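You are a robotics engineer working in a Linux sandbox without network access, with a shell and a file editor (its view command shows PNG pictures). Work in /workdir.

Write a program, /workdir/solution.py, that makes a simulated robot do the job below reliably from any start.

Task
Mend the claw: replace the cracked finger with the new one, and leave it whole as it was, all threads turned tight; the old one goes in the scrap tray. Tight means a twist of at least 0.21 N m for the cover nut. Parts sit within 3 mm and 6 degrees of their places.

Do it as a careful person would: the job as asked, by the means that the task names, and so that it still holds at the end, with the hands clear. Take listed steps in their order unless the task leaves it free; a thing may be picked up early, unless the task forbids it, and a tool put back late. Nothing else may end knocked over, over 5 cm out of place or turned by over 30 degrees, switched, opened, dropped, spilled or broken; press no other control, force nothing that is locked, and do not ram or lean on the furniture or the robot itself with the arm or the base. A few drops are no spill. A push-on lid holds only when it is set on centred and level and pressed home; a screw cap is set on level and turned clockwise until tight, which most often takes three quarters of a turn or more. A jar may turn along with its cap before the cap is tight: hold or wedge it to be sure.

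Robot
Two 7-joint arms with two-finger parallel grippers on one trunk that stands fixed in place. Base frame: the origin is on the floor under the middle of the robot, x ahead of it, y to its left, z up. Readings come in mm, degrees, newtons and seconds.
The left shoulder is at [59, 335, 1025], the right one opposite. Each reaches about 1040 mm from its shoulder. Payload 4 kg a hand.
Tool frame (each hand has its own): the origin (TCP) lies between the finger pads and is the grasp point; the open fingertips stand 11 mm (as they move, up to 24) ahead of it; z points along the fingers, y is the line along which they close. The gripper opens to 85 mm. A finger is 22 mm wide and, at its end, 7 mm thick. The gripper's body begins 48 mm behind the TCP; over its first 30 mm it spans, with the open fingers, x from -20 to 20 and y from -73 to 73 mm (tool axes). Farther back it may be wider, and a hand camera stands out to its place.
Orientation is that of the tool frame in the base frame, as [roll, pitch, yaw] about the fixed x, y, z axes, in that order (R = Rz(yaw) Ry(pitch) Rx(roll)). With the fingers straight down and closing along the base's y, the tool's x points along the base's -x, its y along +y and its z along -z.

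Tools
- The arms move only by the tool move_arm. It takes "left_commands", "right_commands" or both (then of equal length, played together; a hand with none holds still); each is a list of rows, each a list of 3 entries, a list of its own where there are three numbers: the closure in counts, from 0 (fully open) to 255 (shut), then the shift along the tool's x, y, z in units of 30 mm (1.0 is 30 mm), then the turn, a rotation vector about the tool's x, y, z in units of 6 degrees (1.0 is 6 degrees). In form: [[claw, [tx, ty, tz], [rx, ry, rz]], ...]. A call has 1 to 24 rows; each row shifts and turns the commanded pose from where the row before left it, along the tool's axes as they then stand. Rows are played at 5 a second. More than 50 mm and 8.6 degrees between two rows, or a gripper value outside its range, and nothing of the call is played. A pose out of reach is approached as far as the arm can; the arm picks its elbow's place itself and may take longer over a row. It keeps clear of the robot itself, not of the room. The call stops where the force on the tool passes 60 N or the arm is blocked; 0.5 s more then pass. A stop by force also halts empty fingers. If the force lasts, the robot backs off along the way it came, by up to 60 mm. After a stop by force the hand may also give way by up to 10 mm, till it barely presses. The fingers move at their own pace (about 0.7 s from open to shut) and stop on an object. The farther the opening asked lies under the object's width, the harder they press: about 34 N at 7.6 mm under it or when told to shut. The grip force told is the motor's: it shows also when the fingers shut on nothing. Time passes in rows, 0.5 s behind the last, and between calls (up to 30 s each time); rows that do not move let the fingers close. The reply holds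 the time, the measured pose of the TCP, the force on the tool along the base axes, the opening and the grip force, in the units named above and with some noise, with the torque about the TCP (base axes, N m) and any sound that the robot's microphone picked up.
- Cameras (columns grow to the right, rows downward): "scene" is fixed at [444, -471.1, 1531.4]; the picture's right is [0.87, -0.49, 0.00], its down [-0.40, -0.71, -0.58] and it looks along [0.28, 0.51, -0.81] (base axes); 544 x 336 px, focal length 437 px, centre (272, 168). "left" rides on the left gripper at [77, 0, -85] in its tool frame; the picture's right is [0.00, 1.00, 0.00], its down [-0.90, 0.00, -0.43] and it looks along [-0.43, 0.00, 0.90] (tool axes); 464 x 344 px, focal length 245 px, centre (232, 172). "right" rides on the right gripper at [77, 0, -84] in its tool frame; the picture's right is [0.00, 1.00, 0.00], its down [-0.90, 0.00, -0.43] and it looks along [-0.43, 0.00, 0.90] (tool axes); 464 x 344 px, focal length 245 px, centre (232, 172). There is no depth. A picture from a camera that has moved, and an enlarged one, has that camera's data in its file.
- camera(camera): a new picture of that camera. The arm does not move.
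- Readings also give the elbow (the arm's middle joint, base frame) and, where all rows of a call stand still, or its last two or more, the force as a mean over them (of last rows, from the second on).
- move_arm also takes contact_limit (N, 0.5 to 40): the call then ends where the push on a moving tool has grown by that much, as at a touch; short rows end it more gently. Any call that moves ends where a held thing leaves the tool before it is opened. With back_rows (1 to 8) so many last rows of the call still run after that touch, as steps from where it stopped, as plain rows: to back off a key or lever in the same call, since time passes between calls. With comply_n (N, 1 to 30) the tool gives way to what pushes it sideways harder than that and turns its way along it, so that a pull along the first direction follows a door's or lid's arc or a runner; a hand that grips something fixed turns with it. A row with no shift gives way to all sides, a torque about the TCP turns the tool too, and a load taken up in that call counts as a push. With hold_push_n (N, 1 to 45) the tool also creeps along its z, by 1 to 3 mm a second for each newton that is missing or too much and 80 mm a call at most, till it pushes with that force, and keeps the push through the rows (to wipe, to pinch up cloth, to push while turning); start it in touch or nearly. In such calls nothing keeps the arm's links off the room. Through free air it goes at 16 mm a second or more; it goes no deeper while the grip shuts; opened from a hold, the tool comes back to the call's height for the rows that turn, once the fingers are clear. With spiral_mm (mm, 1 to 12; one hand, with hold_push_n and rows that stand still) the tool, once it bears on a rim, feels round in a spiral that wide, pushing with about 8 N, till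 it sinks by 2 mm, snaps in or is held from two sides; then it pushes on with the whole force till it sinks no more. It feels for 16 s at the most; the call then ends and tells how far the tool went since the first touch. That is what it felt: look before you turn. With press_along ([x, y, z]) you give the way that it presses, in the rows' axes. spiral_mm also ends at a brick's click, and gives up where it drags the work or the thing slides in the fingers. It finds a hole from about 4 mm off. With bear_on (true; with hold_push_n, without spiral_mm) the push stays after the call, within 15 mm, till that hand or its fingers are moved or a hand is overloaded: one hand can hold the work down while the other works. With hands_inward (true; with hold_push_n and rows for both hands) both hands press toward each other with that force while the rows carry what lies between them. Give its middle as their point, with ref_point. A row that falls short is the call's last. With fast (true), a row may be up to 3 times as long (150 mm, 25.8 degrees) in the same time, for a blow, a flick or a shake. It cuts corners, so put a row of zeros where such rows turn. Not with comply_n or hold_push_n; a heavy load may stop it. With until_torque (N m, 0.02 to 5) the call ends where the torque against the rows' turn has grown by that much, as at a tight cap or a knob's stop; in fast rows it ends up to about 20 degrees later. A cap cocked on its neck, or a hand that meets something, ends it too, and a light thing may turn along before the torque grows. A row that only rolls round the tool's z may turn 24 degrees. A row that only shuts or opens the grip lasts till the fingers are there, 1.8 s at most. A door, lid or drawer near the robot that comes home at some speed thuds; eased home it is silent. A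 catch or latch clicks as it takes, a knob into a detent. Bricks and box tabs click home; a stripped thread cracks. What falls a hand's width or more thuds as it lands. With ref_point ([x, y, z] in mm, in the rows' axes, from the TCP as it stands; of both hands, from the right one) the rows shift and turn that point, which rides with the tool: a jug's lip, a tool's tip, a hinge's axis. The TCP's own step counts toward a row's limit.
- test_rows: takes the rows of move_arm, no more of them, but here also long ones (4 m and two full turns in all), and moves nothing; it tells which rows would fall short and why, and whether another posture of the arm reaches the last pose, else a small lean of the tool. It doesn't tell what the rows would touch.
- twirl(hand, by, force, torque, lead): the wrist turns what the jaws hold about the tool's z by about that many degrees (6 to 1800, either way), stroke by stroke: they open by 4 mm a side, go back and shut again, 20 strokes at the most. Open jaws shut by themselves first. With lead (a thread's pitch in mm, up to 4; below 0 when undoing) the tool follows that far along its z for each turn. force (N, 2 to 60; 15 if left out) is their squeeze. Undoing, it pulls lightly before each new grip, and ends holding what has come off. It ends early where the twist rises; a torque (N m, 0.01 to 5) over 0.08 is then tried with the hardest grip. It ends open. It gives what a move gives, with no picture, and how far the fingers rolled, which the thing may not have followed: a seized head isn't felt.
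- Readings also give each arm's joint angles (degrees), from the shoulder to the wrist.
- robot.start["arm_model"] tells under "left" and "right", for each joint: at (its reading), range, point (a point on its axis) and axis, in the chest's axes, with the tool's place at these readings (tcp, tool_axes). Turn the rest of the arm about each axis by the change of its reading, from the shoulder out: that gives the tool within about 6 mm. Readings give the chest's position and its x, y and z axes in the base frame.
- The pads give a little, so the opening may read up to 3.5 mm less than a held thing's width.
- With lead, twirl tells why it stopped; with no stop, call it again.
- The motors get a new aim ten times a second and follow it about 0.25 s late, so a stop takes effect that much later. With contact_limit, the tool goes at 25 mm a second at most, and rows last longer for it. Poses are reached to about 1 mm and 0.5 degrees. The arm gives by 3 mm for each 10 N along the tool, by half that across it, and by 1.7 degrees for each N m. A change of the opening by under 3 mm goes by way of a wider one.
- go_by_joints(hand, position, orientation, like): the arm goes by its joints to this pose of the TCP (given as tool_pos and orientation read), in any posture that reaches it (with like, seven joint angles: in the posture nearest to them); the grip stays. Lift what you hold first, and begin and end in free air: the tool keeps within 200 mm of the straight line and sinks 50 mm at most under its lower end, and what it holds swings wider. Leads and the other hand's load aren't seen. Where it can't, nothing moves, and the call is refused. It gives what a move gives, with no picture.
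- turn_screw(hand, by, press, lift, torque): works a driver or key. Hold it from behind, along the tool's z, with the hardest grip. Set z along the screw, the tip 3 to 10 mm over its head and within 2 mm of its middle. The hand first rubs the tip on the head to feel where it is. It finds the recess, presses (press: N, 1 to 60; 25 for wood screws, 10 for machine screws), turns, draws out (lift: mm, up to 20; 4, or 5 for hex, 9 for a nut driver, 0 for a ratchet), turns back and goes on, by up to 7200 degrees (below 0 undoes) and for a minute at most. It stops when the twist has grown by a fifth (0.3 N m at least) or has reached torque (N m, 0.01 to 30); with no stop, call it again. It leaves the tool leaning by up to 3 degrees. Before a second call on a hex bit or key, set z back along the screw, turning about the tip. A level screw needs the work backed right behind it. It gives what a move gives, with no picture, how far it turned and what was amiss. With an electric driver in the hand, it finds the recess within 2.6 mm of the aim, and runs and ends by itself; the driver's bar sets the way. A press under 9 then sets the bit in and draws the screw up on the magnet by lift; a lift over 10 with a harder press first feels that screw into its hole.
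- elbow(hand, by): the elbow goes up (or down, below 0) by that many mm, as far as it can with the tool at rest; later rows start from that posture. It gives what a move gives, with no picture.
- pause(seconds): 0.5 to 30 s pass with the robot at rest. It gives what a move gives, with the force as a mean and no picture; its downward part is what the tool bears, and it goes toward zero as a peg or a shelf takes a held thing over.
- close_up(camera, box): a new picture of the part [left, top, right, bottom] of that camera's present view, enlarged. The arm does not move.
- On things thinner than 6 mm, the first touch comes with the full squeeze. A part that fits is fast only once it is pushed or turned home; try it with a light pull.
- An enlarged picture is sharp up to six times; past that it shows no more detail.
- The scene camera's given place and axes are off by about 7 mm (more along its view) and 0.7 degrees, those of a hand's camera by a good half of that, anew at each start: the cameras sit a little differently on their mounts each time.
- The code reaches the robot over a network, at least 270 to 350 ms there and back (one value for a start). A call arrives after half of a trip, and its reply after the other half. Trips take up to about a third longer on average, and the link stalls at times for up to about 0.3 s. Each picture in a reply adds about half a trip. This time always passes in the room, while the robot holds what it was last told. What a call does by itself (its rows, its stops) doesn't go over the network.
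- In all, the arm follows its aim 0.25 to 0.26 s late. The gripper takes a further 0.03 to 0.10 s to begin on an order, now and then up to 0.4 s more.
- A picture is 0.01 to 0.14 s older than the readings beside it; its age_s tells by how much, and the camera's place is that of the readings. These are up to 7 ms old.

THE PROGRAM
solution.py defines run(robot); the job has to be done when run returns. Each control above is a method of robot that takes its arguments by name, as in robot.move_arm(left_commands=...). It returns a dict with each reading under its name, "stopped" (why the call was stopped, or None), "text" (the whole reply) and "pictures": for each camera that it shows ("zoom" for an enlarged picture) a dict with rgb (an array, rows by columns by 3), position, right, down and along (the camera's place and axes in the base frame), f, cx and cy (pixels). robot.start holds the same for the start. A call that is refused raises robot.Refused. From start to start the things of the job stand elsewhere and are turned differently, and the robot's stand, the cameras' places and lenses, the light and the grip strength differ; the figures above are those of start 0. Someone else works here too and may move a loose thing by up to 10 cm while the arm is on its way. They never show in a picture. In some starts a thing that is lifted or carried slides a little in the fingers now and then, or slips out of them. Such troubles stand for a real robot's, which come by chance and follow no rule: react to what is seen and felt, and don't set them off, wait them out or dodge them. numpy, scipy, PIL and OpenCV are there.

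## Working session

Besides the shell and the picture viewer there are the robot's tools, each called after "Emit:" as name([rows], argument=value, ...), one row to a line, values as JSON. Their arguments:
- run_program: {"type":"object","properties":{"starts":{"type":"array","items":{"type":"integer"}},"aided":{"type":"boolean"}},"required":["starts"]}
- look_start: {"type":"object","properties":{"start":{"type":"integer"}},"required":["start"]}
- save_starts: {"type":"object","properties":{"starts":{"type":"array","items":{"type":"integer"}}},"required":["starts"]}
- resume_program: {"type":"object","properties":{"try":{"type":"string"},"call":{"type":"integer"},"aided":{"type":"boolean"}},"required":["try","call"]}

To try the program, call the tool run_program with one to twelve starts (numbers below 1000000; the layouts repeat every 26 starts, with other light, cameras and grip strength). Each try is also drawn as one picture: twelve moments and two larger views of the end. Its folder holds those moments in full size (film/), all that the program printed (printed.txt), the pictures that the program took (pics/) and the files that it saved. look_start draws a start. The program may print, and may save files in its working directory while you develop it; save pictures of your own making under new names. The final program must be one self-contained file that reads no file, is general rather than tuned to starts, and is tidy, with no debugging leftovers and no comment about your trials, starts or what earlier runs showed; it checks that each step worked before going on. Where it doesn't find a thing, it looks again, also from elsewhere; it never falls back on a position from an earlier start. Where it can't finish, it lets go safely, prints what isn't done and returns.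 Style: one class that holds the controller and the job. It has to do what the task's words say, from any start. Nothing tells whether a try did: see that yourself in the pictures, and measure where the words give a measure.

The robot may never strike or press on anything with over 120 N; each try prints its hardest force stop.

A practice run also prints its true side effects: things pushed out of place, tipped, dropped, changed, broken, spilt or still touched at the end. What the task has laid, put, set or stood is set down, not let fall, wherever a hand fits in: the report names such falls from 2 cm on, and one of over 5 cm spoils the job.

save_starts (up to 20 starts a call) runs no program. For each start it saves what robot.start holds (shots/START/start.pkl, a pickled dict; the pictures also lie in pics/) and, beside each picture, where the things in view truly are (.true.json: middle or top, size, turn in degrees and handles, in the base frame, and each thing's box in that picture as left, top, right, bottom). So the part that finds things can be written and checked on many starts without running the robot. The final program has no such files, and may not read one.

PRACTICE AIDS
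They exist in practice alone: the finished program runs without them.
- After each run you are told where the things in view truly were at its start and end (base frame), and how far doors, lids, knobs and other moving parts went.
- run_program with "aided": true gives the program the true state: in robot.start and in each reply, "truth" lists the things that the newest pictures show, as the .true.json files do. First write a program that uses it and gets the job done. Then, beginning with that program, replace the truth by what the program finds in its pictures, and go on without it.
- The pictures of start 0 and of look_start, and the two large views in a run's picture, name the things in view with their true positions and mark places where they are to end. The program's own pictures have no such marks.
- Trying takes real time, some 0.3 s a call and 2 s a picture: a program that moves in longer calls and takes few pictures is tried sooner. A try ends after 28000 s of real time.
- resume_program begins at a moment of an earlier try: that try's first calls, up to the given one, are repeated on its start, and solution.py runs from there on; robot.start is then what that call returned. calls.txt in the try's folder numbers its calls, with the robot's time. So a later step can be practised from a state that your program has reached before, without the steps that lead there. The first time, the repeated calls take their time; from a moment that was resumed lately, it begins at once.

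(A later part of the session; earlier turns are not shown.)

```bash
cd /workdir && sed -n 470,900p src/c_job.py
```

```text
                break
            points = moved(inv(claw) @ tool, clouds[pinch.width])
            points = points[points[:, 2] < 150]
            gaps = matter.query(points, distance_upper_bound=10)[0]
            cost += (5 * (gaps < 2.2).sum() + 0.03 * (gaps < 10).sum() + 40 * max(0, 1.5 - points[:, 2].min())
                     + 10 * strange[cells_of(points)].mean()
                     + 40 * sum(norm(step_of(inv(tool) @ tried)) < 15 for tried in self.tried_grips))
            if cost < least and self.can_reach(tool):
                best, least = (tool, pinch), cost
        if best is None:
            raise RuntimeError(f"the {part.name} lies out of reach")
        return best

    def choose_place(self, part):
        """A tool pose that stands the held part on a bare piece of the table."""
        claw, hand = self.hand.claw, self.hand
        heights = relief(self.others(part))
        room = ndimage.distance_transform_edt(self.bare & (heights == 0)) * MAP_PITCH
        around = widened(heights, 12)
        lean = self.release_lean(part, self.hold)[0]
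        load = moved(self.hold, part.body.points[::8])
        cloud = np.vstack([load, gripper_cloud(self.pinch.width + 14)[::3]])
        spots = MAP[::5, ::5][room[::5, ::5] > 15]
        places, here = moved(claw, spots), moved(part.pose, part.handle)
        far = np.max([norm((places - arm.shoulder)[:, :2], axis=1) for arm in (hand, part.owner)], 0)
        burden = (0.1 * norm((spots - here)[:, :2], axis=1) + 0.25 * np.maximum(far - 630, 0)
                  + 0.3 * np.maximum(spots[:, 0] - 40, 0))
        outward = np.array([bearing(place - part.owner.shoulder) for place in places])
        options = []
        for turn in range(-135, 136, 15):
            tool = downward(0, 0, 0, self.azimuth(claw[:3, 3]) + turn) @ pose_of(ry=lean)
            tool = raised(tool, -lowest(part.body, tool @ self.hold))
            points = moved(tool, cloud) @ claw[:3, :3]
            cells = cells_of(spots[:, None] + points)
            clear = room[cells][:, points[:, 2] < 40].min(1)
            costs = (burden - 2 * np.minimum(clear, 35) + 100 * (around[cells] > points[:, 2] + 1).any(1)
                     + 0.05 * abs(turn - self.wrist_turn(hand.aim)) + 0.005 * abs(lean * turn))
            if part is self.new:
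                costs += 100 * (np.abs(wrap(bearing((tool @ self.hold)[:3, 0]) - outward)) > 135)
            options += [(costs[i], pose_of(*places[i]) @ tool) for i in np.argsort(costs)[:30:6]]
        for _, tool in sorted(options, key=lambda option: option[0]):
            if self.can_reach(tool):
                return tool
        raise RuntimeError(f"there is no room to put the {part.name} down")

    def place_in_tray(self, finger):
        """A tool pose that lays the held finger along the tray's floor."""
        tool = downward(0, 0, 0) @ pose_of(ry=self.release_lean(finger, self.hold)[0])
        pose = tool @ self.hold
        tool = pose_of(*-moved(pose, finger.body.middle)[:2], TRAY_FLOOR - lowest(finger.body, pose)) @ tool
        options = []
        for x, y, turn in product(range(-45, 46, 15), (-15, 0, 15), (0, 180)):
            place = self.hand.claw @ self.tray.pose @ pose_of(x, y, rz=turn) @ tool
            options.append((np.hypot(x, y) + 10 * max(0, 10 - self.spare_reach(self.cruising(place)))
                            + abs(self.wrist_turn(place)), place))
        return min(options, key=lambda option: option[0])[1]

    # ------------------------------------------------------------ handling

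    def seize(self, part, pinch):
        """Shuts the jaws and checks by their opening that they hold the part."""
        self.jaws(0)
        if abs(self.read("gripper_width") - pinch.width) > 3.5:
            part.sure = False
            raise RuntimeError(f"the fingers missed the {part.name}")
        hold = inv(self.tool()) @ self.hand.claw @ part.pose
        self.hold = turned(hold, *self.squaring(part, hold, pinch), about=moved(hold, pinch.point))
        self.held, self.pinch = part, pinch

    def reach_for(self, part, grip, pinch):
        """Comes down beside or over the part and then in along the fingers."""
        ready = grip @ pose_of(z=-25)
        self.travel(ready, pinch.width + 12)
        way = self.path(self.hand.aim, ready, 5) + self.path(ready, grip, 5)[1:]
        self.play(steps_along(way), contact_limit=TOUCH)
        if norm((self.tool() - grip)[:3, 3]) > 3.5:
            part.sure = False
            raise RuntimeError(f"something is in the way of the {part.name}")

    def pick(self, part):
        """Takes the part up. Tells whether it is held squarely, as fitting it requires."""
        if not part.sure:
            self.hunt(part)
        if self.on_post(part):
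            part.pose = upright(part.pose)
        point, level = moved(part.pose, part.handle), part.pose[2, 2] > 0.9999
        self.use(self.hand_for(point, part.owner))
        if level:
            self.hover(moved(self.hand.claw, point), 75, yaw_of(self.choose_grip(part)[0]))
            if not self.confirm(part):
                raise RuntimeError(f"the {part.name} is not where it was")
        grip, pinch = self.choose_grip(part)
        self.tried_grips.append(grip)
        self.reach_for(part, grip, pinch)
        self.seize(part, pinch)
        square = level and tilt_of(grip) < 1 and pinch is part.pinches[0] and self.confirm(part)
        if square:
            self.hold = inv(self.tool()) @ self.hand.claw @ part.pose
        self.lift(part)
        self.tried_grips.clear()
        return square and self.hand is part.owner and (part is not self.new or self.hold[0, 0] > 0)

    def lift(self, part):
        """Lifts the held part off its post or the table, drawing it out from under the claw."""
        mounted = self.on_post(part)
        for _ in range(4):
            start = self.hand.aim
            if self.feel_to(raised(start, part.entry + 6 if mounted else 45), limit=12 if mounted else 6) < 4:
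                return
            away = heading(bearing(moved(part.pose, part.body.middle))) * (0 if mounted else 20)
            self.move(raised(start, 2), 5, contact_limit=12)
            self.move(pose_of(*self.hand.claw[:3, :3] @ away) @ self.hand.aim, 5, contact_limit=12)
        self.let_go()
        part.sure = False
        raise RuntimeError(f"the {part.name} is stuck")

    def set_down(self, part, place, floor=0.0):
        """Lowers the held part until it bears on what is under it, and lets it go."""
        self.travel(place)
        touched = self.feel_to(at_height(place, self.hand.claw[2, 3] + 10)) > 2
        if not touched or self.tool()[2, 3] > place[2, 3] + 12:
            raise RuntimeError(f"the place for the {part.name} is not free")
        self.let_go()
        part.sure = part.pose[2, 2] > 0.999 and abs(part.pose[2, 3] - floor) < 5
        if part.sure:
            part.pose = at_height(upright(part.pose), floor)
        self.rise()

    def park(self):
        """Stands the held part on the table, the right way up if it can."""
        part = self.held
        central = norm(np.subtract(self.pinch.point, part.handle)) < 25
        if self.hold[2, 2] > -0.3 and central and (part is self.cover or part is self.new and self.hold[0, 0] > 0):
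            self.turn_over(part)
        place = self.choose_place(part)
        try:
            self.set_down(part, place)
        finally:
            if self.held:
                self.bare &= ~map_round(moved(inv(self.hand.claw), place[:3, 3]), 40)

    def turn_over(self, part):
        """The other hand takes the held part by its end and rolls it upright for a new grip."""
        hand, claw = self.hand, self.hand.claw
        helper, = (other for other in self.hands if other is not hand)
        spot = min((moved(claw, (-60, y, 140)) for y in (-150, 150)),
                   key=lambda spot: abs(norm(spot - helper.shoulder) - 800))
        outward = bearing(spot - helper.shoulder)
        self.travel(downward(*spot, outward) @ pose_of(ry=self.release_lean(part, self.hold)[0]))
        end = min(moved(claw @ part.pose, part.ends), key=lambda end: norm(end - helper.shoulder))
        level = downward(*end, outward) @ pose_of(ry=90) @ pose_of(z=-12)
        roll = -bearing(level[:3, :3].T @ (claw @ part.pose)[:3, 2])
        grip = level @ pose_of(rz=np.copysign(90, roll) - roll)
        try:
            with self.working_with(helper):
                helper.closure = counts(50)
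                for pose in (level @ pose_of(z=-70), grip @ pose_of(z=-70)):
                    self.move(pose)
                self.move(grip, 5, contact_limit=TOUCH)
                self.check_arrival(grip)
                self.jaws(0)
                if self.read("gripper_width") < 2:
                    raise RuntimeError(f"the other hand missed the {part.name}")
            self.let_go()
            self.move(raised(hand.aim, 65), 15)
            with self.working_with(helper):
                self.roll(roll)
            part.pose = upright(inv(claw) @ grip @ pose_of(rz=roll) @ inv(grip) @ claw @ part.pose)
            self.move(raised(self.fitting_grip(part, claw @ part.pose), 55))
            self.confirm(part)
            self.jaws(40)
            self.feel_to(self.fitting_grip(part, claw @ part.pose))
            self.seize(part, part.pinches[0])
        finally:
            part.sure = False
            with self.working_with(helper):
                self.jaws(50)
                self.move(helper.aim @ pose_of(z=-70), 15)
                self.move(level @ pose_of(z=-70))
                self.move(helper.home)

    def slide_on(self, part):
        """Lowers the held part over its post, feeling for the hole and for the teeth if need be."""
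        seat = self.hand.claw @ part.seat
        goal = seat @ inv(self.hold)
        if part.round:
            goal = turned(goal, rz=yaw_of(self.fitting_grip(part, seat)) - yaw_of(goal), about=seat[:3, 3])
        self.travel(goal)
        self.move(raised(goal, part.entry + 12))
        wiggles, spirals = [3, -6, 9], [3, 4, 6]
        while True:
            self.feel_to(at_height(self.hand.aim, goal[2, 3] - 4), 3)
            gap = self.tool()[2, 3] - goal[2, 3]
            if gap < THREAD_LENGTH + 3:
                break
            if gap > part.entry - 3 and spirals:
                self.play([np.zeros(6)] * 2, hold_push_n=TOUCH, spiral_mm=spirals.pop(0))
            elif gap <= part.entry - 3 and wiggles:
                eased = pose_of(*0.2 * self.read("contact_force")[:2], 1.5) @ self.tool()
                self.move(turned(eased, rz=wiggles.pop(0), about=seat[:3, 3]), contact_limit=15)
            else:
                raise RuntimeError(f"the {part.name} does not go on")
        if part.body is NUT and gap < THREAD_LENGTH - 5:
            self.hold = self.hold @ FLIP
            self.rise()
            raise RuntimeError("the nut is upside down")

    def swing_of(self, finger):
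        """How far a finger on its axle is turned from its place."""
        claw = self.hand.claw
        self.hover(moved(claw, (-60, 0, 0)), 125, bearing(claw[:3, 0]))
        view = self.look(moved(claw @ finger.seat, finger.body.middle), 75)
        angles = np.arange(-40, 40.1, 0.5)
        poses = np.array([claw @ finger.seat @ pose_of(rz=angle) for angle in angles])
        scores = rate([view], finger.body, poses, 1.0)
        finger.pose, finger.sure = inv(claw) @ poses[scores.argmax()], scores.max() > 0.12
        if not finger.sure:
            raise RuntimeError(f"the {finger.name} is not on its axle")
        return angles[scores.argmax()]

    def straighten(self, finger):
        """Turns a finger on its axle back to its place, should it have been pushed aside."""
        for _ in range(4):
            if abs(self.swing_of(finger)) < 2.5:
                return
            grip, pinch = self.choose_grip(finger)
            self.reach_for(finger, grip, pinch)
            self.seize(finger, pinch)
            self.move(self.hand.claw @ finger.seat @ inv(self.hold), 3, contact_limit=15)
            self.let_go()
        raise RuntimeError(f"the {finger.name} does not turn to its place")

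    def grip_nut(self, nut, lift, side):
        """Takes a nut that stands about lift mm above its seat, with the wrist at one end of its range."""
        nut.pose = raised(nut.seat, np.clip(lift, 0, THREAD_LENGTH))
        centre = self.fitting_grip(nut, self.hand.claw @ nut.pose)[:3, 3]
        grip = downward(*centre, self.azimuth(centre) + side * STROKE / 2)
        if norm((grip - self.hand.aim)[:3, 3]) > 10:
            self.reach_for(nut, grip, nut.pinches[0])
        else:
            self.roll(self.wrist_turn(self.hand.aim) - side * STROKE / 2)
            self.move(grip)
        self.seize(nut, nut.pinches[0])

    def comes_off(self):
        """Pulls lightly at the held part."""
        return self.feel_to(raised(self.hand.aim, 10), 3, 5) < 3

    def unscrew(self, nut):
        for lift in nut.pose[2, 3] - NUT_Z + RISE * np.arange(14):
            self.grip_nut(nut, lift, -1)
            self.roll(-STROKE, THREAD_PITCH)
            if lift > THREAD_LENGTH - 2.5 and self.comes_off():
                return
            self.let_go()
        raise RuntimeError("the nut does not come off")

    def twist(self):
        """The mean twist with which the held nut resists being tightened."""
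        readings = [self.read("torque")[2]]
        while len(readings) < 4 and np.mean(readings) > TIGHT - 0.05:
            self.call("pause", seconds=0.5)
            readings.append(self.read("torque")[2])
        return np.mean(readings)

    def screw_down(self, nut):
        for lift in THREAD_LENGTH - RISE * np.arange(16):
            self.grip_nut(nut, lift, 1)
            if self.roll(STROKE, THREAD_PITCH, until_torque=0.16):
                for _ in range(min(20, int((self.wrist_turn(self.hand.aim) + STROKE / 2) / 4))):
                    self.roll(4)
                    if self.twist() > TIGHT:
                        self.let_go()
                        return
            self.let_go()
        raise RuntimeError("the nut does not get tight")

    # ------------------------------------------------------------ the steps

    def survey(self):
        for self.hand in self.hands:
            self.roll(-self.hand.sense * self.read("joint angles")[-1] / 2)
            self.go_home()
        claw = self.find_claw()
        points = [moved(claw, (*at, 0)) for at in ((0, 150), (0, -150))]
        for hand in self.hands:
            if any(hand is min(self.hands, key=lambda arm: norm(at - arm.shoulder)) for at in points):
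                self.use(hand)
                hand.claw = claw
                self.measure_claw()
        self.hunt(self.tray)
        self.hunt(self.new)
        for part in self.things[:-1]:
            part.owner = self.nearest_hand(moved(part.seat, part.handle))
        for part in (self.cover, self.collar, self.new):
            part.owner = self.hand_for(moved(part.seat, part.handle), self.nearest_hand(self.new.pose[:3, 3]))
        self.old.owner = self.nearest_hand(self.tray.pose[:3, 3])

    def take_off(self, part):
        if not part.sure:
            self.hunt(part)
        if part.body is NUT and self.on_post(part):
            self.use(part.owner)
            self.unscrew(part)
        else:
            self.pick(part)
        self.park()

    def scrap(self, finger):
        self.pick(finger)
        if self.hand is not finger.owner:
            self.park()
            self.pick(finger)
        self.travel(self.place_in_tray(finger))
        if not self.confirm(self.tray):
            self.hunt(self.tray)
        self.set_down(finger, self.place_in_tray(finger), TRAY_FLOOR)
        self.hover(moved(self.hand.claw @ finger.pose, finger.body.middle), 150, yaw_of(self.hand.aim))
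        if not self.confirm(finger):
            self.hunt(finger)
        if not self.in_tray(finger):
            raise RuntimeError("the cracked finger is not in the tray")

    def put_on(self, part):
        for _ in range(5):
            if self.pick(part):
                self.slide_on(part)
                self.let_go()
                part.pose = raised(part.seat, THREAD_LENGTH if part.body is NUT else 0)
                return
            self.park()
        raise RuntimeError(f"the {part.name} cannot be taken squarely")

    def check_height(self, part):
        """Feels whether a nut or the cover's grip block stands as high as on the whole claw."""
        part.sure = abs(self.height_at((*moved(part.seat, part.handle)[:2], TOP_Z)) - TOP_Z) < 2
        if not part.sure:
            raise RuntimeError(f"the {part.name} does not sit right")

    def fit_finger(self):
        """Puts the new finger on so that it meshes with the blue one as its mirror image."""
        if not self.new.sure:
            self.take_off(self.new)
        self.straighten(self.blue)
        self.put_on(self.new)
        self.straighten(self.new)
        if abs(self.swing_of(self.blue)) > 10:
            self.take_off(self.new)
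            raise RuntimeError("the fingers mesh a tooth apart")
        self.straighten(self.blue)

    def fit_collar(self):
        self.put_on(self.collar)
        self.hover(moved(self.hand.claw @ self.collar.seat, self.collar.handle), 75, yaw_of(self.hand.aim))
        if not (self.confirm(self.collar) and self.on_post(self.collar)):
            self.collar.sure = False
            raise RuntimeError("the collar does not sit right")

    def fit_cover(self):
        self.put_on(self.cover)
        self.check_height(self.cover)

    def fit_nut(self, nut):
        if not nut.sure:
            self.hunt(nut)
        if self.on_post(nut):
            self.take_off(nut)
        self.put_on(nut)
        self.screw_down(nut)
        nut.pose = nut.seat
        self.check_height(nut)

    def make_safe(self):
        """Stands a held part on the table, or else opens the jaws a little, and lifts the hand."""
        if self.held and (self.held is self.blue or self.on_post(self.held) and not self.comes_off()):
            self.let_go()
        if self.held:
            self.rise()
            self.park()
        elif self.hand.closure == counts(0):
            self.let_go()
        if self.hand.claw is not None:
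            self.rise()

    def attempt(self, step, *arguments, tries=6):
        """Does a step, and after a setback makes things safe and does it again."""
        for number in range(tries):
            try:
                if number:
                    self.make_safe()
                step(*arguments)
                return True
            except (RuntimeError, self.robot.Refused) as setback:
                print(f"Setback: {setback}.")
        return False

    def mend(self):
        first, second = self.nuts
        steps = [("find the claw, the tray and the new finger", self.survey),
                 ("take the first nut off", self.take_off, first),
                 ("take the second nut off", self.take_off, second),
                 ("take the cover off", self.take_off, self.cover),
                 ("take the collar off", self.take_off, self.collar),
                 ("put the cracked finger in the tray", self.scrap, self.old),
                 ("fit the new finger", self.fit_finger),
                 ("put the collar back", self.fit_collar),
                 ("put the cover back", self.fit_cover),
                 ("tighten the second nut", self.fit_nut, second),
                 ("tighten the first nut", self.fit_nut, first),
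                 ("check the new finger", self.straighten, self.new),
                 ("check the blue finger", self.straighten, self.blue)]
        while steps and self.attempt(*steps[0][1:]):
            del steps[0]
        self.attempt(self.make_safe, tries=3)
        self.attempt(self.go_home, tries=2)
        print("Not done: " + "; ".join(step[0] for step in steps) + "." if steps else "The claw is mended.")


def run(robot):
    ClawMender(robot).mend()
```

```bash
cd /workdir && cat src/dev.py tmp/build.py tmp/lg.sh tmp/lg2.sh tmp/lg3.sh tmp/vt.py tmp/show.py; ls runs
```

```text
# ======== development only
import pickle, time, traceback, builtins, os
np.set_printoptions(precision=1, suppress=True, linewidth=200)
def print(*a):
    with open('log.txt', 'a') as f: builtins.print(*a, file=f)
def fmt(p): return '(%.1f %.1f %.1f y%.1f t%.1f)' % (*p[:3, 3], bearing(p[:3, 0]), np.degrees(np.arccos(np.clip(p[2, 2], -1, 1))))
TRUE = {'nut': 'cover nut', 'cover': 'claw cover', 'collar': 'brass collar', 'tray': 'scrap tray'}
_search = search
def search(views, body, *a, **k):
    t = time.process_time(); r = _search(views, body, *a, **k)
    name = [n for n, v in globals().items() if v is body][0]
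    c = Dev.me.hand.claw
    if not (len(a) > 5): print('      search', name, len(views), fmt(r[0] if c is None or body is WHOLE_CLAW else inv(c) @ r[0]), 'score %.2f' % r[1], '%.1fs' % (time.process_time() - t))
    return r
class Dev(ClawMender):
    def __init__(s, robot):
        Dev.me = s; s.n = 0; s.truth = {}; s.done = 0; s.skip = 0; s.rng = np.random.default_rng(int(abs(robot.start['left_tool_pos'][0] * 10)) + OPT.get('seed', 0)); s.drops = 0
        if 'resume' in OPT:
            start = robot.start; st = pickle.load(open(OPT['resume'], 'rb'))
            super().__init__(SimpleNamespace(start=pickle.load(open('/workdir/shots/0/start.pkl', 'rb'))))
            s.robot, s.readings = robot, start; s.restore(st); s.skip = st['done']; s.call('pause', seconds=0.5)
        else: super().__init__(robot)
    def state(s):
        return dict(mounts=s.mounts, hands=s.hands, hand=s.hand.name, bare=None if s.bare is None else np.packbits(s.bare), done=s.done, time=s.readings['time_s'],
                    things=[{k: (v.name if k == 'owner' and v else v) for k, v in vars(t).items() if k in ('pose', 'sure', 'owner', 'lift')} for t in s.things])
    def restore(s, st):
        s.mounts, s.hands = st['mounts'], st['hands']; H = {h.name: h for h in s.hands}; s.hand = H[st['hand']]
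        s.bare = None if st['bare'] is None else np.unpackbits(st['bare'])[:MAP[..., 0].size].reshape(MAP.shape[:2]) > 0
        for t, d in zip(s.things, st['things']):
            vars(t).update(d)
            if d.get('owner'): t.owner = H[d['owner']]
    def call(s, control, **k):
        r = super().call(control, **k); s.last = r
        for l in r['text'].split('\n'):
            if not l.startswith(('left_', 'right_', 'chest', 'time_s')) and 'joints allow' not in l and control in ('move_arm', 'pause') and 'as much as was asked' not in l: print('      !', l[:170])
        if OPT.get('verbose') and control == 'move_arm': print('        ', r['time_s'], fmt(inv(s.hand.claw if s.hand.claw is not None else np.eye(4)) @ s.tool()), s.read('contact_force'), s.read('torque')[2], s.read('gripper_width'), [x for x in k if 'comm' not in x], bool(r['stopped']))
        return r
    def best_fit(s, thing, views, wanted):
        r = super().best_fit(thing, views, wanted); print('      search FIT', len(views), r[0] is not None and fmt(r[0]), 'score %.2f' % r[1]); return r
    def look(s, point=None, radius=0.0, camera=None):
        v = super().look(point, radius, camera); s.n += 1
        p = dict(list(s.last['pictures'].values())[0]); p['rgb'] = cv2.imencode('.png', p['rgb'])[1]; cam = camera or s.hand.name
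        pickle.dump(dict(pic=p, cam=cam, tool=v.tool, width=0 if cam == 'scene' else s.read('gripper_width', cam), state=s.state(), truth=s.last.get('truth'), point=point), open('v%03d.pkl' % s.n, 'wb'))
        print('      look v%03d' % s.n, cam, 'wide' if point is None else 'zoom'); return v
    def play(s, steps, **o):
        steps = np.array(steps, float)
        if s.held and s.held.pose[2, 3] < 110 and not o and len(steps) > 2 and norm(steps[:, :2].sum(0)) > 20 and s.drops < OPT.get('drops', 0) and s.rng.random() < OPT.get('p', .3) and any(n in s.held.name for n in OPT.get('only', [''])):
            k = s.rng.integers(0, len(steps)); k and super().play(steps[:k]); s.drops += 1; print('  INJECTED DROP', s.held.name, fmt(s.held.pose))
            R = s.rows(list(steps[k:k + 4]) + [np.zeros(6)] * 3)
            for row in list(R.values())[0][2:]: row[0] = counts(s.pinch.width + 8)
            s.call('move_arm', **R); s.hand.aim = s.tool(); return super().play([np.zeros(6)] * 4)
        return super().play(steps, **o)
    def attempt(s, step, *a, **k):
        s.done += 1
        if s.done <= s.skip: return True
        if s.done > OPT.get('until', 99): return False
        print('== step', s.done, 't', s.readings['time_s'])
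        if OPT.get('drops') and not k: k = dict(tries=9); s.drops = 0
        r = super().attempt(step, *a, **k)
        pickle.dump(s.state(), open('state%d.pkl' % s.done, 'wb'))
        if r and 'tumble' in OPT:
            plan = OPT['tumble'][min(OPT['tumble'], key=lambda x: norm(np.subtract(x, s.robot.start['left_tool_pos'])))]
            for name, n in plan.get(s.done, ()):
                for i in range(n):
                    part = s.nuts[1] if name == 'nut' else getattr(s, name)
                    if not (ClawMender.attempt(s, s.tumble, part, tries=2) and ClawMender.attempt(s, s.fix, part, tries=4)): return False
            return s.done < max(plan)
        return r
    def fix(s, part):
        if part is s.old: return s.scrap(part)
        for _ in range(5):
            if s.pick(part): return print('  FIXED')
            s.park()
        raise RuntimeError('not square')
    def tumble(s, part):
        if not s.held: s.pick(part)
        a = s.rng.uniform(60, 300); r = s.rng.uniform(15, 70); seat = s.hand.claw @ pose_of(*heading(a) * r) @ part.seat
        s.travel(turned(s.fitting_grip(part, seat), rz=s.rng.uniform(-30, 30)))
        print('  INJECTED DROP', part.name, fmt(part.pose)); s.let_go(); part.sure = False; s.call('pause', seconds=1)
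def traced(name):
    f = getattr(ClawMender, name)
    def g(s, *a, **k):
        t = time.process_time(); r = f(s, *a, **k); x = a[0] if a and hasattr(a[0], 'body') else None; c = s.hand.claw
        full = r
        if name == 'choose_grip': r = r[0]
        out = [name, s.hand.name[0], x.name if x else '', 't%.0f' % s.readings['time_s']]
        if isinstance(r, np.ndarray) and r.shape == (4, 4): out += ['->', fmt(r if c is None else inv(c) @ r), 'cpu %.1f' % (time.process_time() - t)]
        elif r is not None: out += ['->', round(float(r), 2)]
        if x and x.pose is not None and not name.startswith('choose'): out += [fmt(x.pose), 'w', s.read('gripper_width')]
        if name == 'measure_claw': out += [fmt(c), step_of(s.mounts[s.hand.name].error)]
        if name == 'slide_on': out += ['F', s.read('contact_force')]
        if x and x.pose is not None and s.last.get('truth') and not name.startswith('choose'):
            m = moved(c @ x.pose, x.body.middle); T = [t for t in s.last['truth'] if t['name'] == TRUE.get(x.name, x.name)]
            if T: t = min(T, key=lambda t: norm(t['centre'] - m)); out += ['TRUE off', t['centre'] - m, 'y', round(wrap(t['yaw'] + 90 - bearing(c[:3, 0]))), 't', t['tilt']]
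        if name == 'choose_grip': out += [[p is full[1] for p in x.pinches].index(True)]
        print('  ', *out); return full
    setattr(Dev, name, g)
for n in 'find_claw measure_claw height_at confirm examine choose_grip choose_place pick set_down slide_on swing_of comes_off twist screw_down turn_over'.split():
    if hasattr(ClawMender, n): traced(n)
def run(robot):
    try: Dev(robot).mend()
    except Exception: print(traceback.format_exc()[-900:])
import sys,pickle
s=''.join(open('/workdir/src/'+f).read() for f in('a_shapes.py','b_pictures.py','c_job.py'))
if sys.argv[1:]!=['final']:
    O=eval('dict(%s)'%','.join(sys.argv[1:]))
    if 'resume' in O:
        r,k=O['resume']; O['resume']=f'/workdir/runs/{r}/state{k}.pkl'; t=pickle.load(open(O['resume'],'rb'))['time']
        print('resume at call',[l.split()[0] for l in open(f'/workdir/runs/{r}/calls.txt') if l[0].isdigit() and float(l.split()[1])<=t+.06][-1])
    if 'tumble' in O: O['tumble']={tuple(pickle.load(open(f'/workdir/shots/{k}/start.pkl','rb'))['left_tool_pos']):v for k,v in O['tumble'].items()}
    s+='\nOPT=%r\n'%O+open('/workdir/src/dev.py').read()
compile(s,'s','exec'); open('/workdir/solution.py','w').write(s)
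#!/bin/bash
# compact log: lg.sh run [from-step] [to-step]
awk -v a=${2:-1} -v b=${3:-99} '/^== step/{k=$3} k>=a&&k<=b' /workdir/runs/$1/log.txt | awk '/^      look/{v=$2;next} {print $0 (($1=="search")?" " v:"")}' | sed -e 's/^ *//; s/ t0\.0)/)/g; s/ cpu [0-9.]*//; s/ [0-9.]*s v/ v/; s/  */ /g; s/search //; s/score //; s/stopped in row [0-9]* ([a-z ]*): //; s/; the commanded.*//' | grep -v "mean force\|^twist.*-> 0\.[012]"
#!/bin/bash
/workdir/tmp/lg.sh "$@" | grep -v "^[A-Z_]* 1 \|comes_off\|stops so far\|hardest press\|^confirm.*-> 1.0" | sed -E 's/([0-9])\.[0-9]([^0-9])/\1\2/g; s/ w 8[45]//; s/TRUE off //; s/cracked finger/old/; s/new finger/new/; s/ out of the fingers//' | awk '/^[A-Z_]+ 2 /{s=s" "$(NF-1); v=$NF; next} /^examine/{print $0, "S" s, v; s=""; next} /^choose_grip/{g=$0; next} {if(g!=""){print g; g=""}; print}' | grep -v "slipped" | cut -c1-150
#!/bin/bash
/workdir/tmp/lg2.sh "$@" | grep -v "^choose_place.*t1[78]\|^choose_grip.*t180) 0\|^pick.*-> 1\|^set_down\|heard: thud\|^swing" | awk '/^examine.*-> 0/{n++; if(n>2) next} !/^examine.*-> 0|not found/{n=0} {print}' | sed -E 's/INJECTED //; s/Setback: the //; s/ t[0-9]+ -> / /; s/choose_//; s/examine/ex/; s/\. / /g' | uniq | cut -c1-120
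import pickle, json, time, sys, glob, os
exec(open('/workdir/src/a_shapes.py').read()); exec(open('/workdir/src/b_pictures.py').read())
from PIL import Image
np.set_printoptions(precision=2,suppress=True,linewidth=170)
L=lambda f:pickle.load(open(f,'rb'))
def newmount(): return SimpleNamespace(error=np.eye(4),tint=None)
def tool_of(last,h):
    T=np.eye(4); T[:3,:3]=Rotation.from_euler('xyz',last[h+'_orientation'],degrees=True).as_matrix(); T[:3,3]=last[h+'_tool_pos']; return T
def load(f,h,m):
    d=L(f); v=make_view(d['pic'],m,tool_of(d['last'],h),d['last'][h+'_gripper_width']) if h!='scene' else make_view(d['pic'],m); v.truth=d['truth']; return v
def draw(view,items,k=2,others=()):
    im=cv2.resize(np.clip(view.rgb,0,255).astype('u1'),None,fx=k,fy=k,interpolation=cv2.INTER_CUBIC)
    cs,_=cv2.findContours(cv2.resize(view.clear.astype('u1'),None,fx=k,fy=k),cv2.RETR_LIST,cv2.CHAIN_APPROX_NONE); cv2.drawContours(im,cs,-1,(255,0,255),1)
    for body,pose in items:
        ch=uncovered(view,body,pose,others)
        if len(ch)==0: continue
        p,n,s,o=(a[0] for a in edges_in_view(view,body,pose[None],ch))
        for q,oo in zip(p[s],o[s]):
            if abs(q).max()<3000: cv2.circle(im,tuple(np.round(((q+.5)*k-.5)*16).astype(int)),int(8*k),(0,255,0) if oo else (0,255,255),-1,cv2.LINE_AA,4)
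    return im
def sheet(ims,cols,f='/workdir/tmp/v.png'):
    h=max(i.shape[0] for i in ims); w=max(i.shape[1] for i in ims)
    W=np.zeros((h*((len(ims)+cols-1)//cols),w*cols,3),'u1')
    for k,i in enumerate(ims): W[h*(k//cols):h*(k//cols)+i.shape[0],w*(k%cols):w*(k%cols)+i.shape[1]]=i
    Image.fromarray(W).save(f)
def true_claw(things):
    t=[t for t in things if t['name']=='claw cover'][0]; yaw=t['yaw']+90
    R=pose_of(rz=yaw); q=np.round(moved(inv(R),t['centre'])-[13,0,0])
    q[0]=round((q[0]-16)/50)*50+16; q[1]=round((q[1]-10)/50)*50+10
    return R@pose_of(q[0],q[1],740)
exec(open('/workdir/src/c_job.py').read())
def V(run,n,mount=None):
    d=L(f'/workdir/runs/{run}/v{n:03d}.pkl'); d['pic']['rgb']=cv2.imdecode(d['pic']['rgb'],1); m=mount or d['state']['mounts'][d['cam']]
    v=make_view(d['pic'],m,d['tool'],d['width']); v.d=d; v.truth=d['truth']; v.claw=[h.claw for h in d['state']['hands'] if h.name==d['state']['hand']][0]; return v
def ctl(st):
    s=ClawMender(SimpleNamespace(start=L('/workdir/shots/0/start.pkl')))
    s.mounts, s.hands = st['mounts'], st['hands']; H = {h.name: h for h in s.hands}; s.hand = H[st['hand']]
    s.bare = None if st['bare'] is None else np.unpackbits(st['bare'])[:MAP[..., 0].size].reshape(MAP.shape[:2]) > 0
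    for t, d in zip(s.things, st['things']):
        vars(t).update(d)
        if d.get('owner'): t.owner = H[d['owner']]
    return s
exec(open('/workdir/tmp/vt.py').read())
ims=[]
for a in sys.argv[2:]:
    r,ns=a.split(':')
    for n in ns.split(','): ims.append(draw(V(r,int(n)),[],1))
sheet(ims,int(sys.argv[1]))
003_start0
004_start0
005_start0
005_start13
005_start15
005_start3
005_start6
005_start7
006_start13
006_start15
006_start6
006_start7
007_start7
008_start7
009_start1
009_start10
009_start11
009_start12
009_start16
009_start18
009_start20
009_start22
009_start25
009_start3
009_start4
009_start9
010_start7
011_start7
012_start7
013_start0
013_start11
014_start0
014_start11
014_start16
014_start8
015_start1
015_start22
015_start3
015_start7
016_start1
016_start22
016_start3
016_start7
```

```bash
cd /workdir && python tmp/build.py
```

```text
(no output)
```

Emit:
run_program(starts=[2,5,14,17], aided=true)

```text
start 2: the program ran to its end; ended at 959 s after 391 calls; force stops 0; side effects: none; picture: runs/017_start2/film.png
truly, at the start (base frame, mm): blue finger middle [622.0, 42.0, 772.0], turned -90.0 degrees; new finger middle [576.0, -19.0, 748.0], turned 20.0 degrees; brass collar middle [666.0, 40.0, 788.0], turned -90.0 degrees; claw cover middle [679.0, 60.0, 807.0], turned -90.0 degrees; cover nut middle [692.0, 116.0, 809.0], turned -90.0 degrees; cover nut middle [692.0, 4.0, 809.0], turned -90.0 degrees; cracked finger middle [624.0, 77.0, 772.0], turned -90.0 degrees; scrap top [698.0, -160.0, 744.0], turned -90.0 degrees; door lever middle [389.0, 622.0, 1021.0], turned to -0.0 degrees (shut 0.0, open 40.0); scrap tray middle [698.0, -160.0, 752.0], turned -90.0 degrees
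truly, at the end (base frame, mm): pinion middle [701.0, 79.0, 772.0], turned -74.0 degrees; blue finger middle [622.0, 41.0, 772.0], turned -89.0 degrees; new finger middle [624.0, 78.0, 772.0], turned -92.0 degrees; brass collar middle [666.0, 40.0, 788.0], turned -89.0 degrees; claw cover middle [679.0, 59.0, 807.0], turned -90.0 degrees; cover nut middle [692.0, 116.0, 809.0], turned -87.0 degrees; cover nut middle [692.0, 4.0, 809.0], turned -86.0 degrees; cracked finger middle [698.0, -163.0, 752.0], turned -92.0 degrees; scrap top [698.0, -160.0, 744.0], turned -90.0 degrees
truly, parts that move: door lever turns from 0 (shut) to 40 (open) degrees: -0 at the start, -0 to -0 on the way, -0 at the end

start 5: the program ran to its end; ended at 827 s after 368 calls; force stops 0; side effects: none; picture: runs/017_start5/film.png
truly, at the start (base frame, mm): blue finger middle [551.0, 329.0, 772.0], turned -45.0 degrees; new finger middle [351.0, 629.0, 748.0], turned 28.0 degrees; claw cover middle [579.0, 381.0, 807.0], turned -45.0 degrees; cover nut middle [549.0, 430.0, 809.0], turned -45.0 degrees; cover nut middle [628.0, 351.0, 809.0], turned -45.0 degrees; cracked finger middle [528.0, 355.0, 772.0], turned -45.0 degrees; scrap top [748.0, 239.0, 744.0], turned -45.0 degrees; leaflet middle [689.0, 625.0, 873.0], turned -44.0 degrees
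truly, at the end (base frame, mm): blue finger middle [551.0, 329.0, 772.0], turned -46.0 degrees; new finger middle [529.0, 354.0, 772.0], turned -43.0 degrees; brass collar middle [556.0, 386.0, 788.0], turned -131.0 degrees; brass collar middle [584.0, 358.0, 788.0], turned -46.0 degrees; claw cover middle [579.0, 381.0, 807.0], turned -45.0 degrees; cover nut middle [549.0, 430.0, 809.0], turned -16.0 degrees; cover nut middle [628.0, 351.0, 809.0], turned -39.0 degrees; cracked finger middle [749.0, 239.0, 752.0], turned -48.0 degrees; scrap top [748.0, 239.0, 744.0], turned -45.0 degrees; leaflet middle [689.0, 625.0, 873.0], turned -44.0 degrees; door lever middle [-24.0, 573.0, 1021.0], turned to -0.0 degrees (shut 0.0, open 40.0)
truly, parts that move: door lever turns from 0 (shut) to 40 (open) degrees: -0 at the start, -0 to -0 on the way, -0 at the end

start 14: the program ran to its end; ended at 822 s after 368 calls; force stops 0; side effects: none; picture: runs/017_start14/film.png
truly, at the start (base frame, mm): blue finger middle [587.0, 435.0, 772.0], turned -45.0 degrees; new finger middle [543.0, 655.0, 748.0], turned -110.0 degrees; brass collar middle [591.0, 492.0, 788.0], turned -45.0 degrees; brass collar middle [619.0, 464.0, 788.0], turned -45.0 degrees; claw cover middle [614.0, 487.0, 807.0], turned -45.0 degrees; cover nut middle [584.0, 536.0, 809.0], turned -45.0 degrees; cover nut middle [663.0, 457.0, 809.0], turned -45.0 degrees; cracked finger middle [563.0, 461.0, 772.0], turned -45.0 degrees; scrap top [734.0, 399.0, 744.0], turned -27.0 degrees; door lever middle [12.0, 679.0, 1021.0], turned to -0.0 degrees (shut 0.0, open 40.0)
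truly, at the end (base frame, mm): pinion middle [616.0, 517.0, 772.0], turned -30.0 degrees; blue finger middle [587.0, 435.0, 772.0], turned -45.0 degrees; new finger middle [563.0, 461.0, 772.0], turned -45.0 degrees; brass collar middle [591.0, 492.0, 788.0], turned -135.0 degrees; brass collar middle [619.0, 464.0, 788.0], turned -45.0 degrees; claw cover middle [614.0, 487.0, 807.0], turned -45.0 degrees; cover nut middle [584.0, 536.0, 809.0], turned -35.0 degrees; cover nut middle [663.0, 457.0, 809.0], turned -35.0 degrees; cracked finger middle [737.0, 403.0, 752.0], turned -31.0 degrees; scrap top [734.0, 399.0, 744.0], turned -27.0 degrees; door lever middle [12.0, 679.0, 1021.0], turned to -0.0 degrees (shut 0.0, open 40.0)
truly, parts that move: door lever turns from 0 (shut) to 40 (open) degrees: -0 at the start, -0 to -0 on the way, -0 at the end

start 17: the program ran to its end; ended at 811 s after 362 calls; force stops 0; side effects: none; picture: runs/017_start17/film.png
truly, at the start (base frame, mm): blue finger middle [551.0, 400.0, 772.0], turned -45.0 degrees; new finger middle [414.0, 509.0, 748.0], turned 125.0 degrees; claw cover middle [579.0, 452.0, 807.0], turned -45.0 degrees; cover nut middle [549.0, 501.0, 809.0], turned -45.0 degrees; cover nut middle [628.0, 422.0, 809.0], turned -45.0 degrees; cracked finger middle [528.0, 425.0, 772.0], turned -45.0 degrees; scrap top [748.0, 310.0, 744.0], turned -45.0 degrees
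truly, at the end (base frame, mm): pinion middle [580.0, 482.0, 772.0], turned -30.0 degrees; blue finger middle [551.0, 400.0, 772.0], turned -45.0 degrees; new finger middle [527.0, 426.0, 772.0], turned -45.0 degrees; brass collar middle [555.0, 457.0, 788.0], turned -78.0 degrees; brass collar middle [584.0, 429.0, 788.0], turned -45.0 degrees; claw cover middle [579.0, 452.0, 807.0], turned -45.0 degrees; cover nut middle [549.0, 501.0, 809.0], turned -59.0 degrees; cover nut middle [628.0, 422.0, 809.0], turned -27.0 degrees; cracked finger middle [748.0, 311.0, 752.0], turned -48.0 degrees; scrap top [748.0, 310.0, 744.0], turned -45.0 degrees; door lever middle [-24.0, 644.0, 1021.0], turned to -0.0 degrees (shut 0.0, open 40.0)
truly, parts that move: door lever turns from 0 (shut) to 40 (open) degrees: -0 at the start, -0 to -0 on the way, -0 at the end
```

```bash
cd /workdir; for s in 2 5; do echo "#### $s"; tmp/lg2.sh 017_start$s; done
```

```text
#### 2
== step 1 t 0.0
find_claw r t6 -> (663 61 756 y-0)
height_at l t29 -> 69.69
measure_claw l t39 (665 59 739 y0) [ 1. -2 6 -0 0 -0]
height_at r t61 -> 71.94
measure_claw r t70 (666 58 739 y-0) [ 1 -1 4 -0 0 0]
examine r tray t84 -> 1 (32 -219 -0 y-0) [-1 1. -0] y 0 t 0 S 0.66 v019
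examine r new t99 -> 1 (-106 -41 0 y110) [-1. 1 0] y 110 t 0 S 0.58 v022
== step 2 t 99.2
choose_place l nut t227 -> (0 130 28 y110 t179)
set_down l nut t239 (3 130 0 y-72) w 38 [ 0 -0 0] y 19 t 0
== step 3 t 238.8
choose_place l nut t360 -> (-90 100 27 y110 t179)
set_down l nut t372 (-90 99 0 y-64) w 38 [-0 0 0] y 29 t 0
== step 4 t 372.2
choose_grip l cover t379 -> (21 0 88 y-90 t180) 0
pick l cover t388 -> 1 (-0 0 80 y-0 t0) w 12 [ 0 -0 0] y 0 t 1
choose_place l cover t388 -> (-30 200 31 y-129 t179)
set_down l cover t401 (-47 212 0 y-39) w 23 [-0 -1. 0] y -39 t 0
== step 5 t 400.7
choose_grip l collar t403 -> (0 20 68 y-90 t180) 0
pick l collar t412 -> 1 (0 20 67 y0 t0) w 17 [0 0 0] y 0 t 0
choose_place l collar t412 -> (-80 280 28 y-84 t179)
set_down l collar t425 (-77 281 0 y5) w 29 [0 0 0] y 5 t 0
== step 6 t 424.9
choose_grip r old t432 -> (-49 27 51 y2 t180) 0
Setback: something is in the way of the old.
examine l old t458 -> 1 (0 24 25 y-0 t17) [-0 -2 0] y 0 t 0 S 0.42 v030
choose_grip r old t470 -> (-53 24 55 y3 t163) 0
pick r old t483 -> 0 (0 28 71 y2 t12) w 15 [-1 -2 -1] y 3 t 4
set_down r old t498 (75 -218 4 y-3) w 26 [-1 -2 0] y -2 t 0
== step 7 t 499.8
swing_of r blue finger t503 -> -1 (0 -20 24 y-1) [-0 0 0] y -1 t 0
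choose_grip l new t510 -> (-96 -89 27 y113 t180) 0
pick l new t527 -> 1 (-121 -51 45 y110) w 14 [ 0 -0 -0] y 110 t 2
! the left tool went since the first touch: [-2, 2, -37]
! it sank and bears again, or is held from two sides
slide_on l new t546 (-0 22 27 y0 t2) w 14 F [-0 0 0] [ 1 -0 -0] y -2 t 1
swing_of l new t551 -> -2 (0 20 24 y-2) [ 0 -0 0] y -2 t 0
swing_of l blue finger t552 -> 1 (0 -20 24 y1) [-0 -0 0] y 1 t 0
swing_of l blue finger t554 -> 1 (0 -20 24 y1) [-0 -0 0] y 1 t 0
== step 8 t 553.9
choose_grip l collar t557 -> (-77 281 28 y-0 t180) 0
pick l collar t569 -> 1 (-77 283 45 y5 t0) w 17 [ 0 -0 0] y 5 t 0
slide_on l collar t578 (0 20 40 y-84 t0) w 17 F [-0 1. 0] [-0 -0 0] y -84 t 0
== step 9 t 582.0
choose_grip l cover t587 -> (-30 197 32 y50 t180) 0
pick l cover t599 -> 1 (-47 212 45 y-38) w 12 [0 0. 0] y -39 t 0
slide_on l cover t607 (0 -0 56 y-0 t0) w 12 F [0 0 0] [0 0 1. ] y 0 t 0
height_at l t614 -> 77.0
== step 10 t 614.1
choose_grip l nut t618 -> (-90 99 28 y-15 t180) 0
pick l nut t630 -> 1 (-90 99 45 y-64) w 28 [0 0. 1. ] y 29 t 1
! the left tool went since the first touch: [-1, 1, -6]
! it sank and bears again, or is held from two sides
slide_on l nut t642 (25 -56 68 y-49 t0) w 28 F [ 0 -0 0] [0 0 0] y 44 t 0
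! the torque grew by the amount asked
! the torque grew by the amount asked
twist l t787 -> 0.32
twist l t792 -> 0.43
screw_down l nut t794 (26 -56 60 y-14 t0) w 37 [-0. 0 0] y 4 t 0
height_at l t800 -> 77.0
== step 11 t 799.5
choose_grip l nut t803 -> (3 129 28 y-15 t180) 0
pick l nut t815 -> 1 (5 130 45 y-72) w 27 [ 0 -0 0] y 19 t 0
slide_on l nut t822 (26 56 68 y-57 t0) w 27 F [ 3 0 -0] [0 0 0] y 33 t 0
! the torque grew by the amount asked
twist l t941 -> 0.34
screw_down l nut t943 (26 55 61 y66 t0) w 36 [0 1. 0] y 3 t 0
height_at l t949 -> 77.3
== step 12 t 948.6
swing_of l new t953 -> -2 (0 20 24 y-2) [ 0 -0 0] y -2 t 0
== step 13 t 953.1
swing_of l blue finger t955 -> 1 (0 -20 24 y1) [-0 -0 0] y 1 t 0
== step 14 t 954.9
== step 15 t 954.9
The claw is mended.
#### 5
== step 1 t 0.0
find_claw r t6 -> (572 364 735 y45)
height_at l t24 -> 75.81
measure_claw l t33 (570 371 739 y45) [ 1. -1 0 0. -0 -0]
examine l tray t44 -> 1 (32 -220 0 y179) [-1 0 -0] y 0 t 0 S 0.67 v012
examine l new t70 -> 1 (36 377 0 y73) [-0 0 0] y 73 t 0 S 0.70 v016
== step 2 t 69.6
choose_place l nut t181 -> (30 130 28 y94 t180)
set_down l nut t192 (28 129 0 y-74) w 37 [0 0 0] y 26 t 0
== step 3 t 191.8
choose_place l nut t301 -> (-90 -90 27 y49 t179)
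set_down l nut t313 (-91 -91 0 y-109) w 36 [0 0. 0] y -18 t 0
== step 4 t 312.6
choose_grip l cover t317 -> (21 0 88 y-90 t180) 0
pick l cover t325 -> 1 (-1 0 80 y-0) w 12 [0 0. 1] y 0 t 0
choose_place l cover t325 -> (-50 140 32 y-130 t179)
set_down l cover t336 (-66 153 0 y-40) w 23 [ 0 -0. 0] y -41 t 0
== step 5 t 336.3
choose_grip l collar t338 -> (-0 20 68 y-90 t180) 0
pick l collar t347 -> 1 (0 19 66 y0 t0) w 18 [0 1 0] y 0 t 0
choose_place l collar t347 -> (-70 230 27 y-85 t180)
set_down l collar t359 (-71 231 0 y4) w 29 [0 1 0] y 4 t 0
== step 6 t 359.0
choose_grip l old t363 -> (-49 27 51 y2 t180) 0
pick l old t374 -> 1 (0 20 65 y-0) w 14 [-0 0 0] y 0 t 0
set_down l old t388 (74 -220 4 y-3) w 25 [-0 1 0] y -3 t 0
== step 7 t 389.0
swing_of l blue finger t392 -> 0 (0 -20 24 y0) [-0 0 0] y 0 t 0
choose_grip l new t396 -> (15 331 27 y76 t180) 0
pick l new t407 -> 1 (36 376 45 y72) w 14 [-0 0 -0] y 73 t 0
slide_on l new t417 (-0 20 26 y0 t0) w 14 F [-1 -0 -0] [ 0 0. -0] y 0 t 0
swing_of l new t421 -> 2 (0 20 24 y2) [-0 1 0] y 2 t 0
swing_of l blue finger t423 -> -0 (0 -20 24 y-0) [-0 0 0] y -1 t 0
swing_of l blue finger t424 -> -0 (0 -20 24 y-0) [-0 0 0] y -1 t 0
== step 8 t 424.1
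choose_grip l collar t427 -> (-71 231 28 y-15 t180) 0
Setback: something is in the way of the collar.
examine l collar t447 -> 1 (-71 231 0 y97) [-0 1. 0] y 4 t 0 S 0.74 v034
choose_grip l collar t456 -> (-71 231 28 y-0 t180) 0
pick l collar t466 -> 1 (-70 229 45 y97) w 17 [-0 0 -0] y 4 t 0
! the left tool went since the first touch: [-0, -0, -18]
! it sank and bears again, or is held from two sides
slide_on l collar t481 (-0 20 40 y7) w 17 F [-0 -0 0] [0 0 0] y -86 t 0
== step 9 t 484.9
choose_grip l cover t490 -> (-49 138 32 y49 t180) 0
pick l cover t501 -> 1 (-65 152 45 y-41) w 11 [-0 0 0] y -41 t 0
! the left tool went since the first touch: [1, 1, -19]
! it sank and bears again, or is held from two sides
slide_on l cover t515 (1 -0 56 y-0 t0) w 11 F [-0 -0 -0] [-1 -0 1. ] y 0 t 1
height_at l t522 -> 76.9
== step 10 t 521.5
choose_grip l nut t526 -> (-91 -92 28 y-60 t180) 0
pick l nut t537 -> 1 (-91 -93 44 y-109 t0) w 28 [-0 0 0] y -19 t 0
slide_on l nut t544 (26 -56 69 y-49 t0) w 28 F [ 0 0 -0] [-0 0 0] y 41 t 0
! the torque grew by the amount asked
! the torque grew by the amount asked
twist l t674 -> 0.34
screw_down l nut t675 (26 -55 60 y-3) w 37 [-0 0 0] y 6 t 0
height_at l t681 -> 77.1
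== step 11 t 680.7
choose_grip l nut t684 -> (29 128 28 y-30 t180) 0
pick l nut t695 -> 1 (30 128 44 y-74 t0) w 27 [-0 0 0] y 27 t 0
slide_on l nut t702 (26 56 68 y-44 t0) w 27 F [-1 1 -0] [-0 0 0] y 57 t 0
! the torque grew by the amount asked
twist l t810 -> 0.34
screw_down l nut t812 (26 56 61 y63 t0) w 37 [-0 0 0] y 29 t 0
height_at l t817 -> 77.0
== step 12 t 817.2
swing_of l new t822 -> 2 (0 20 24 y2) [-0 1 0] y 2 t 0
== step 13 t 822.0
swing_of l blue finger t824 -> -0 (0 -20 24 y-0) [-0 0 0] y -1 t 0
== step 14 t 823.5
== step 15 t 823.5
The claw is mended.
```

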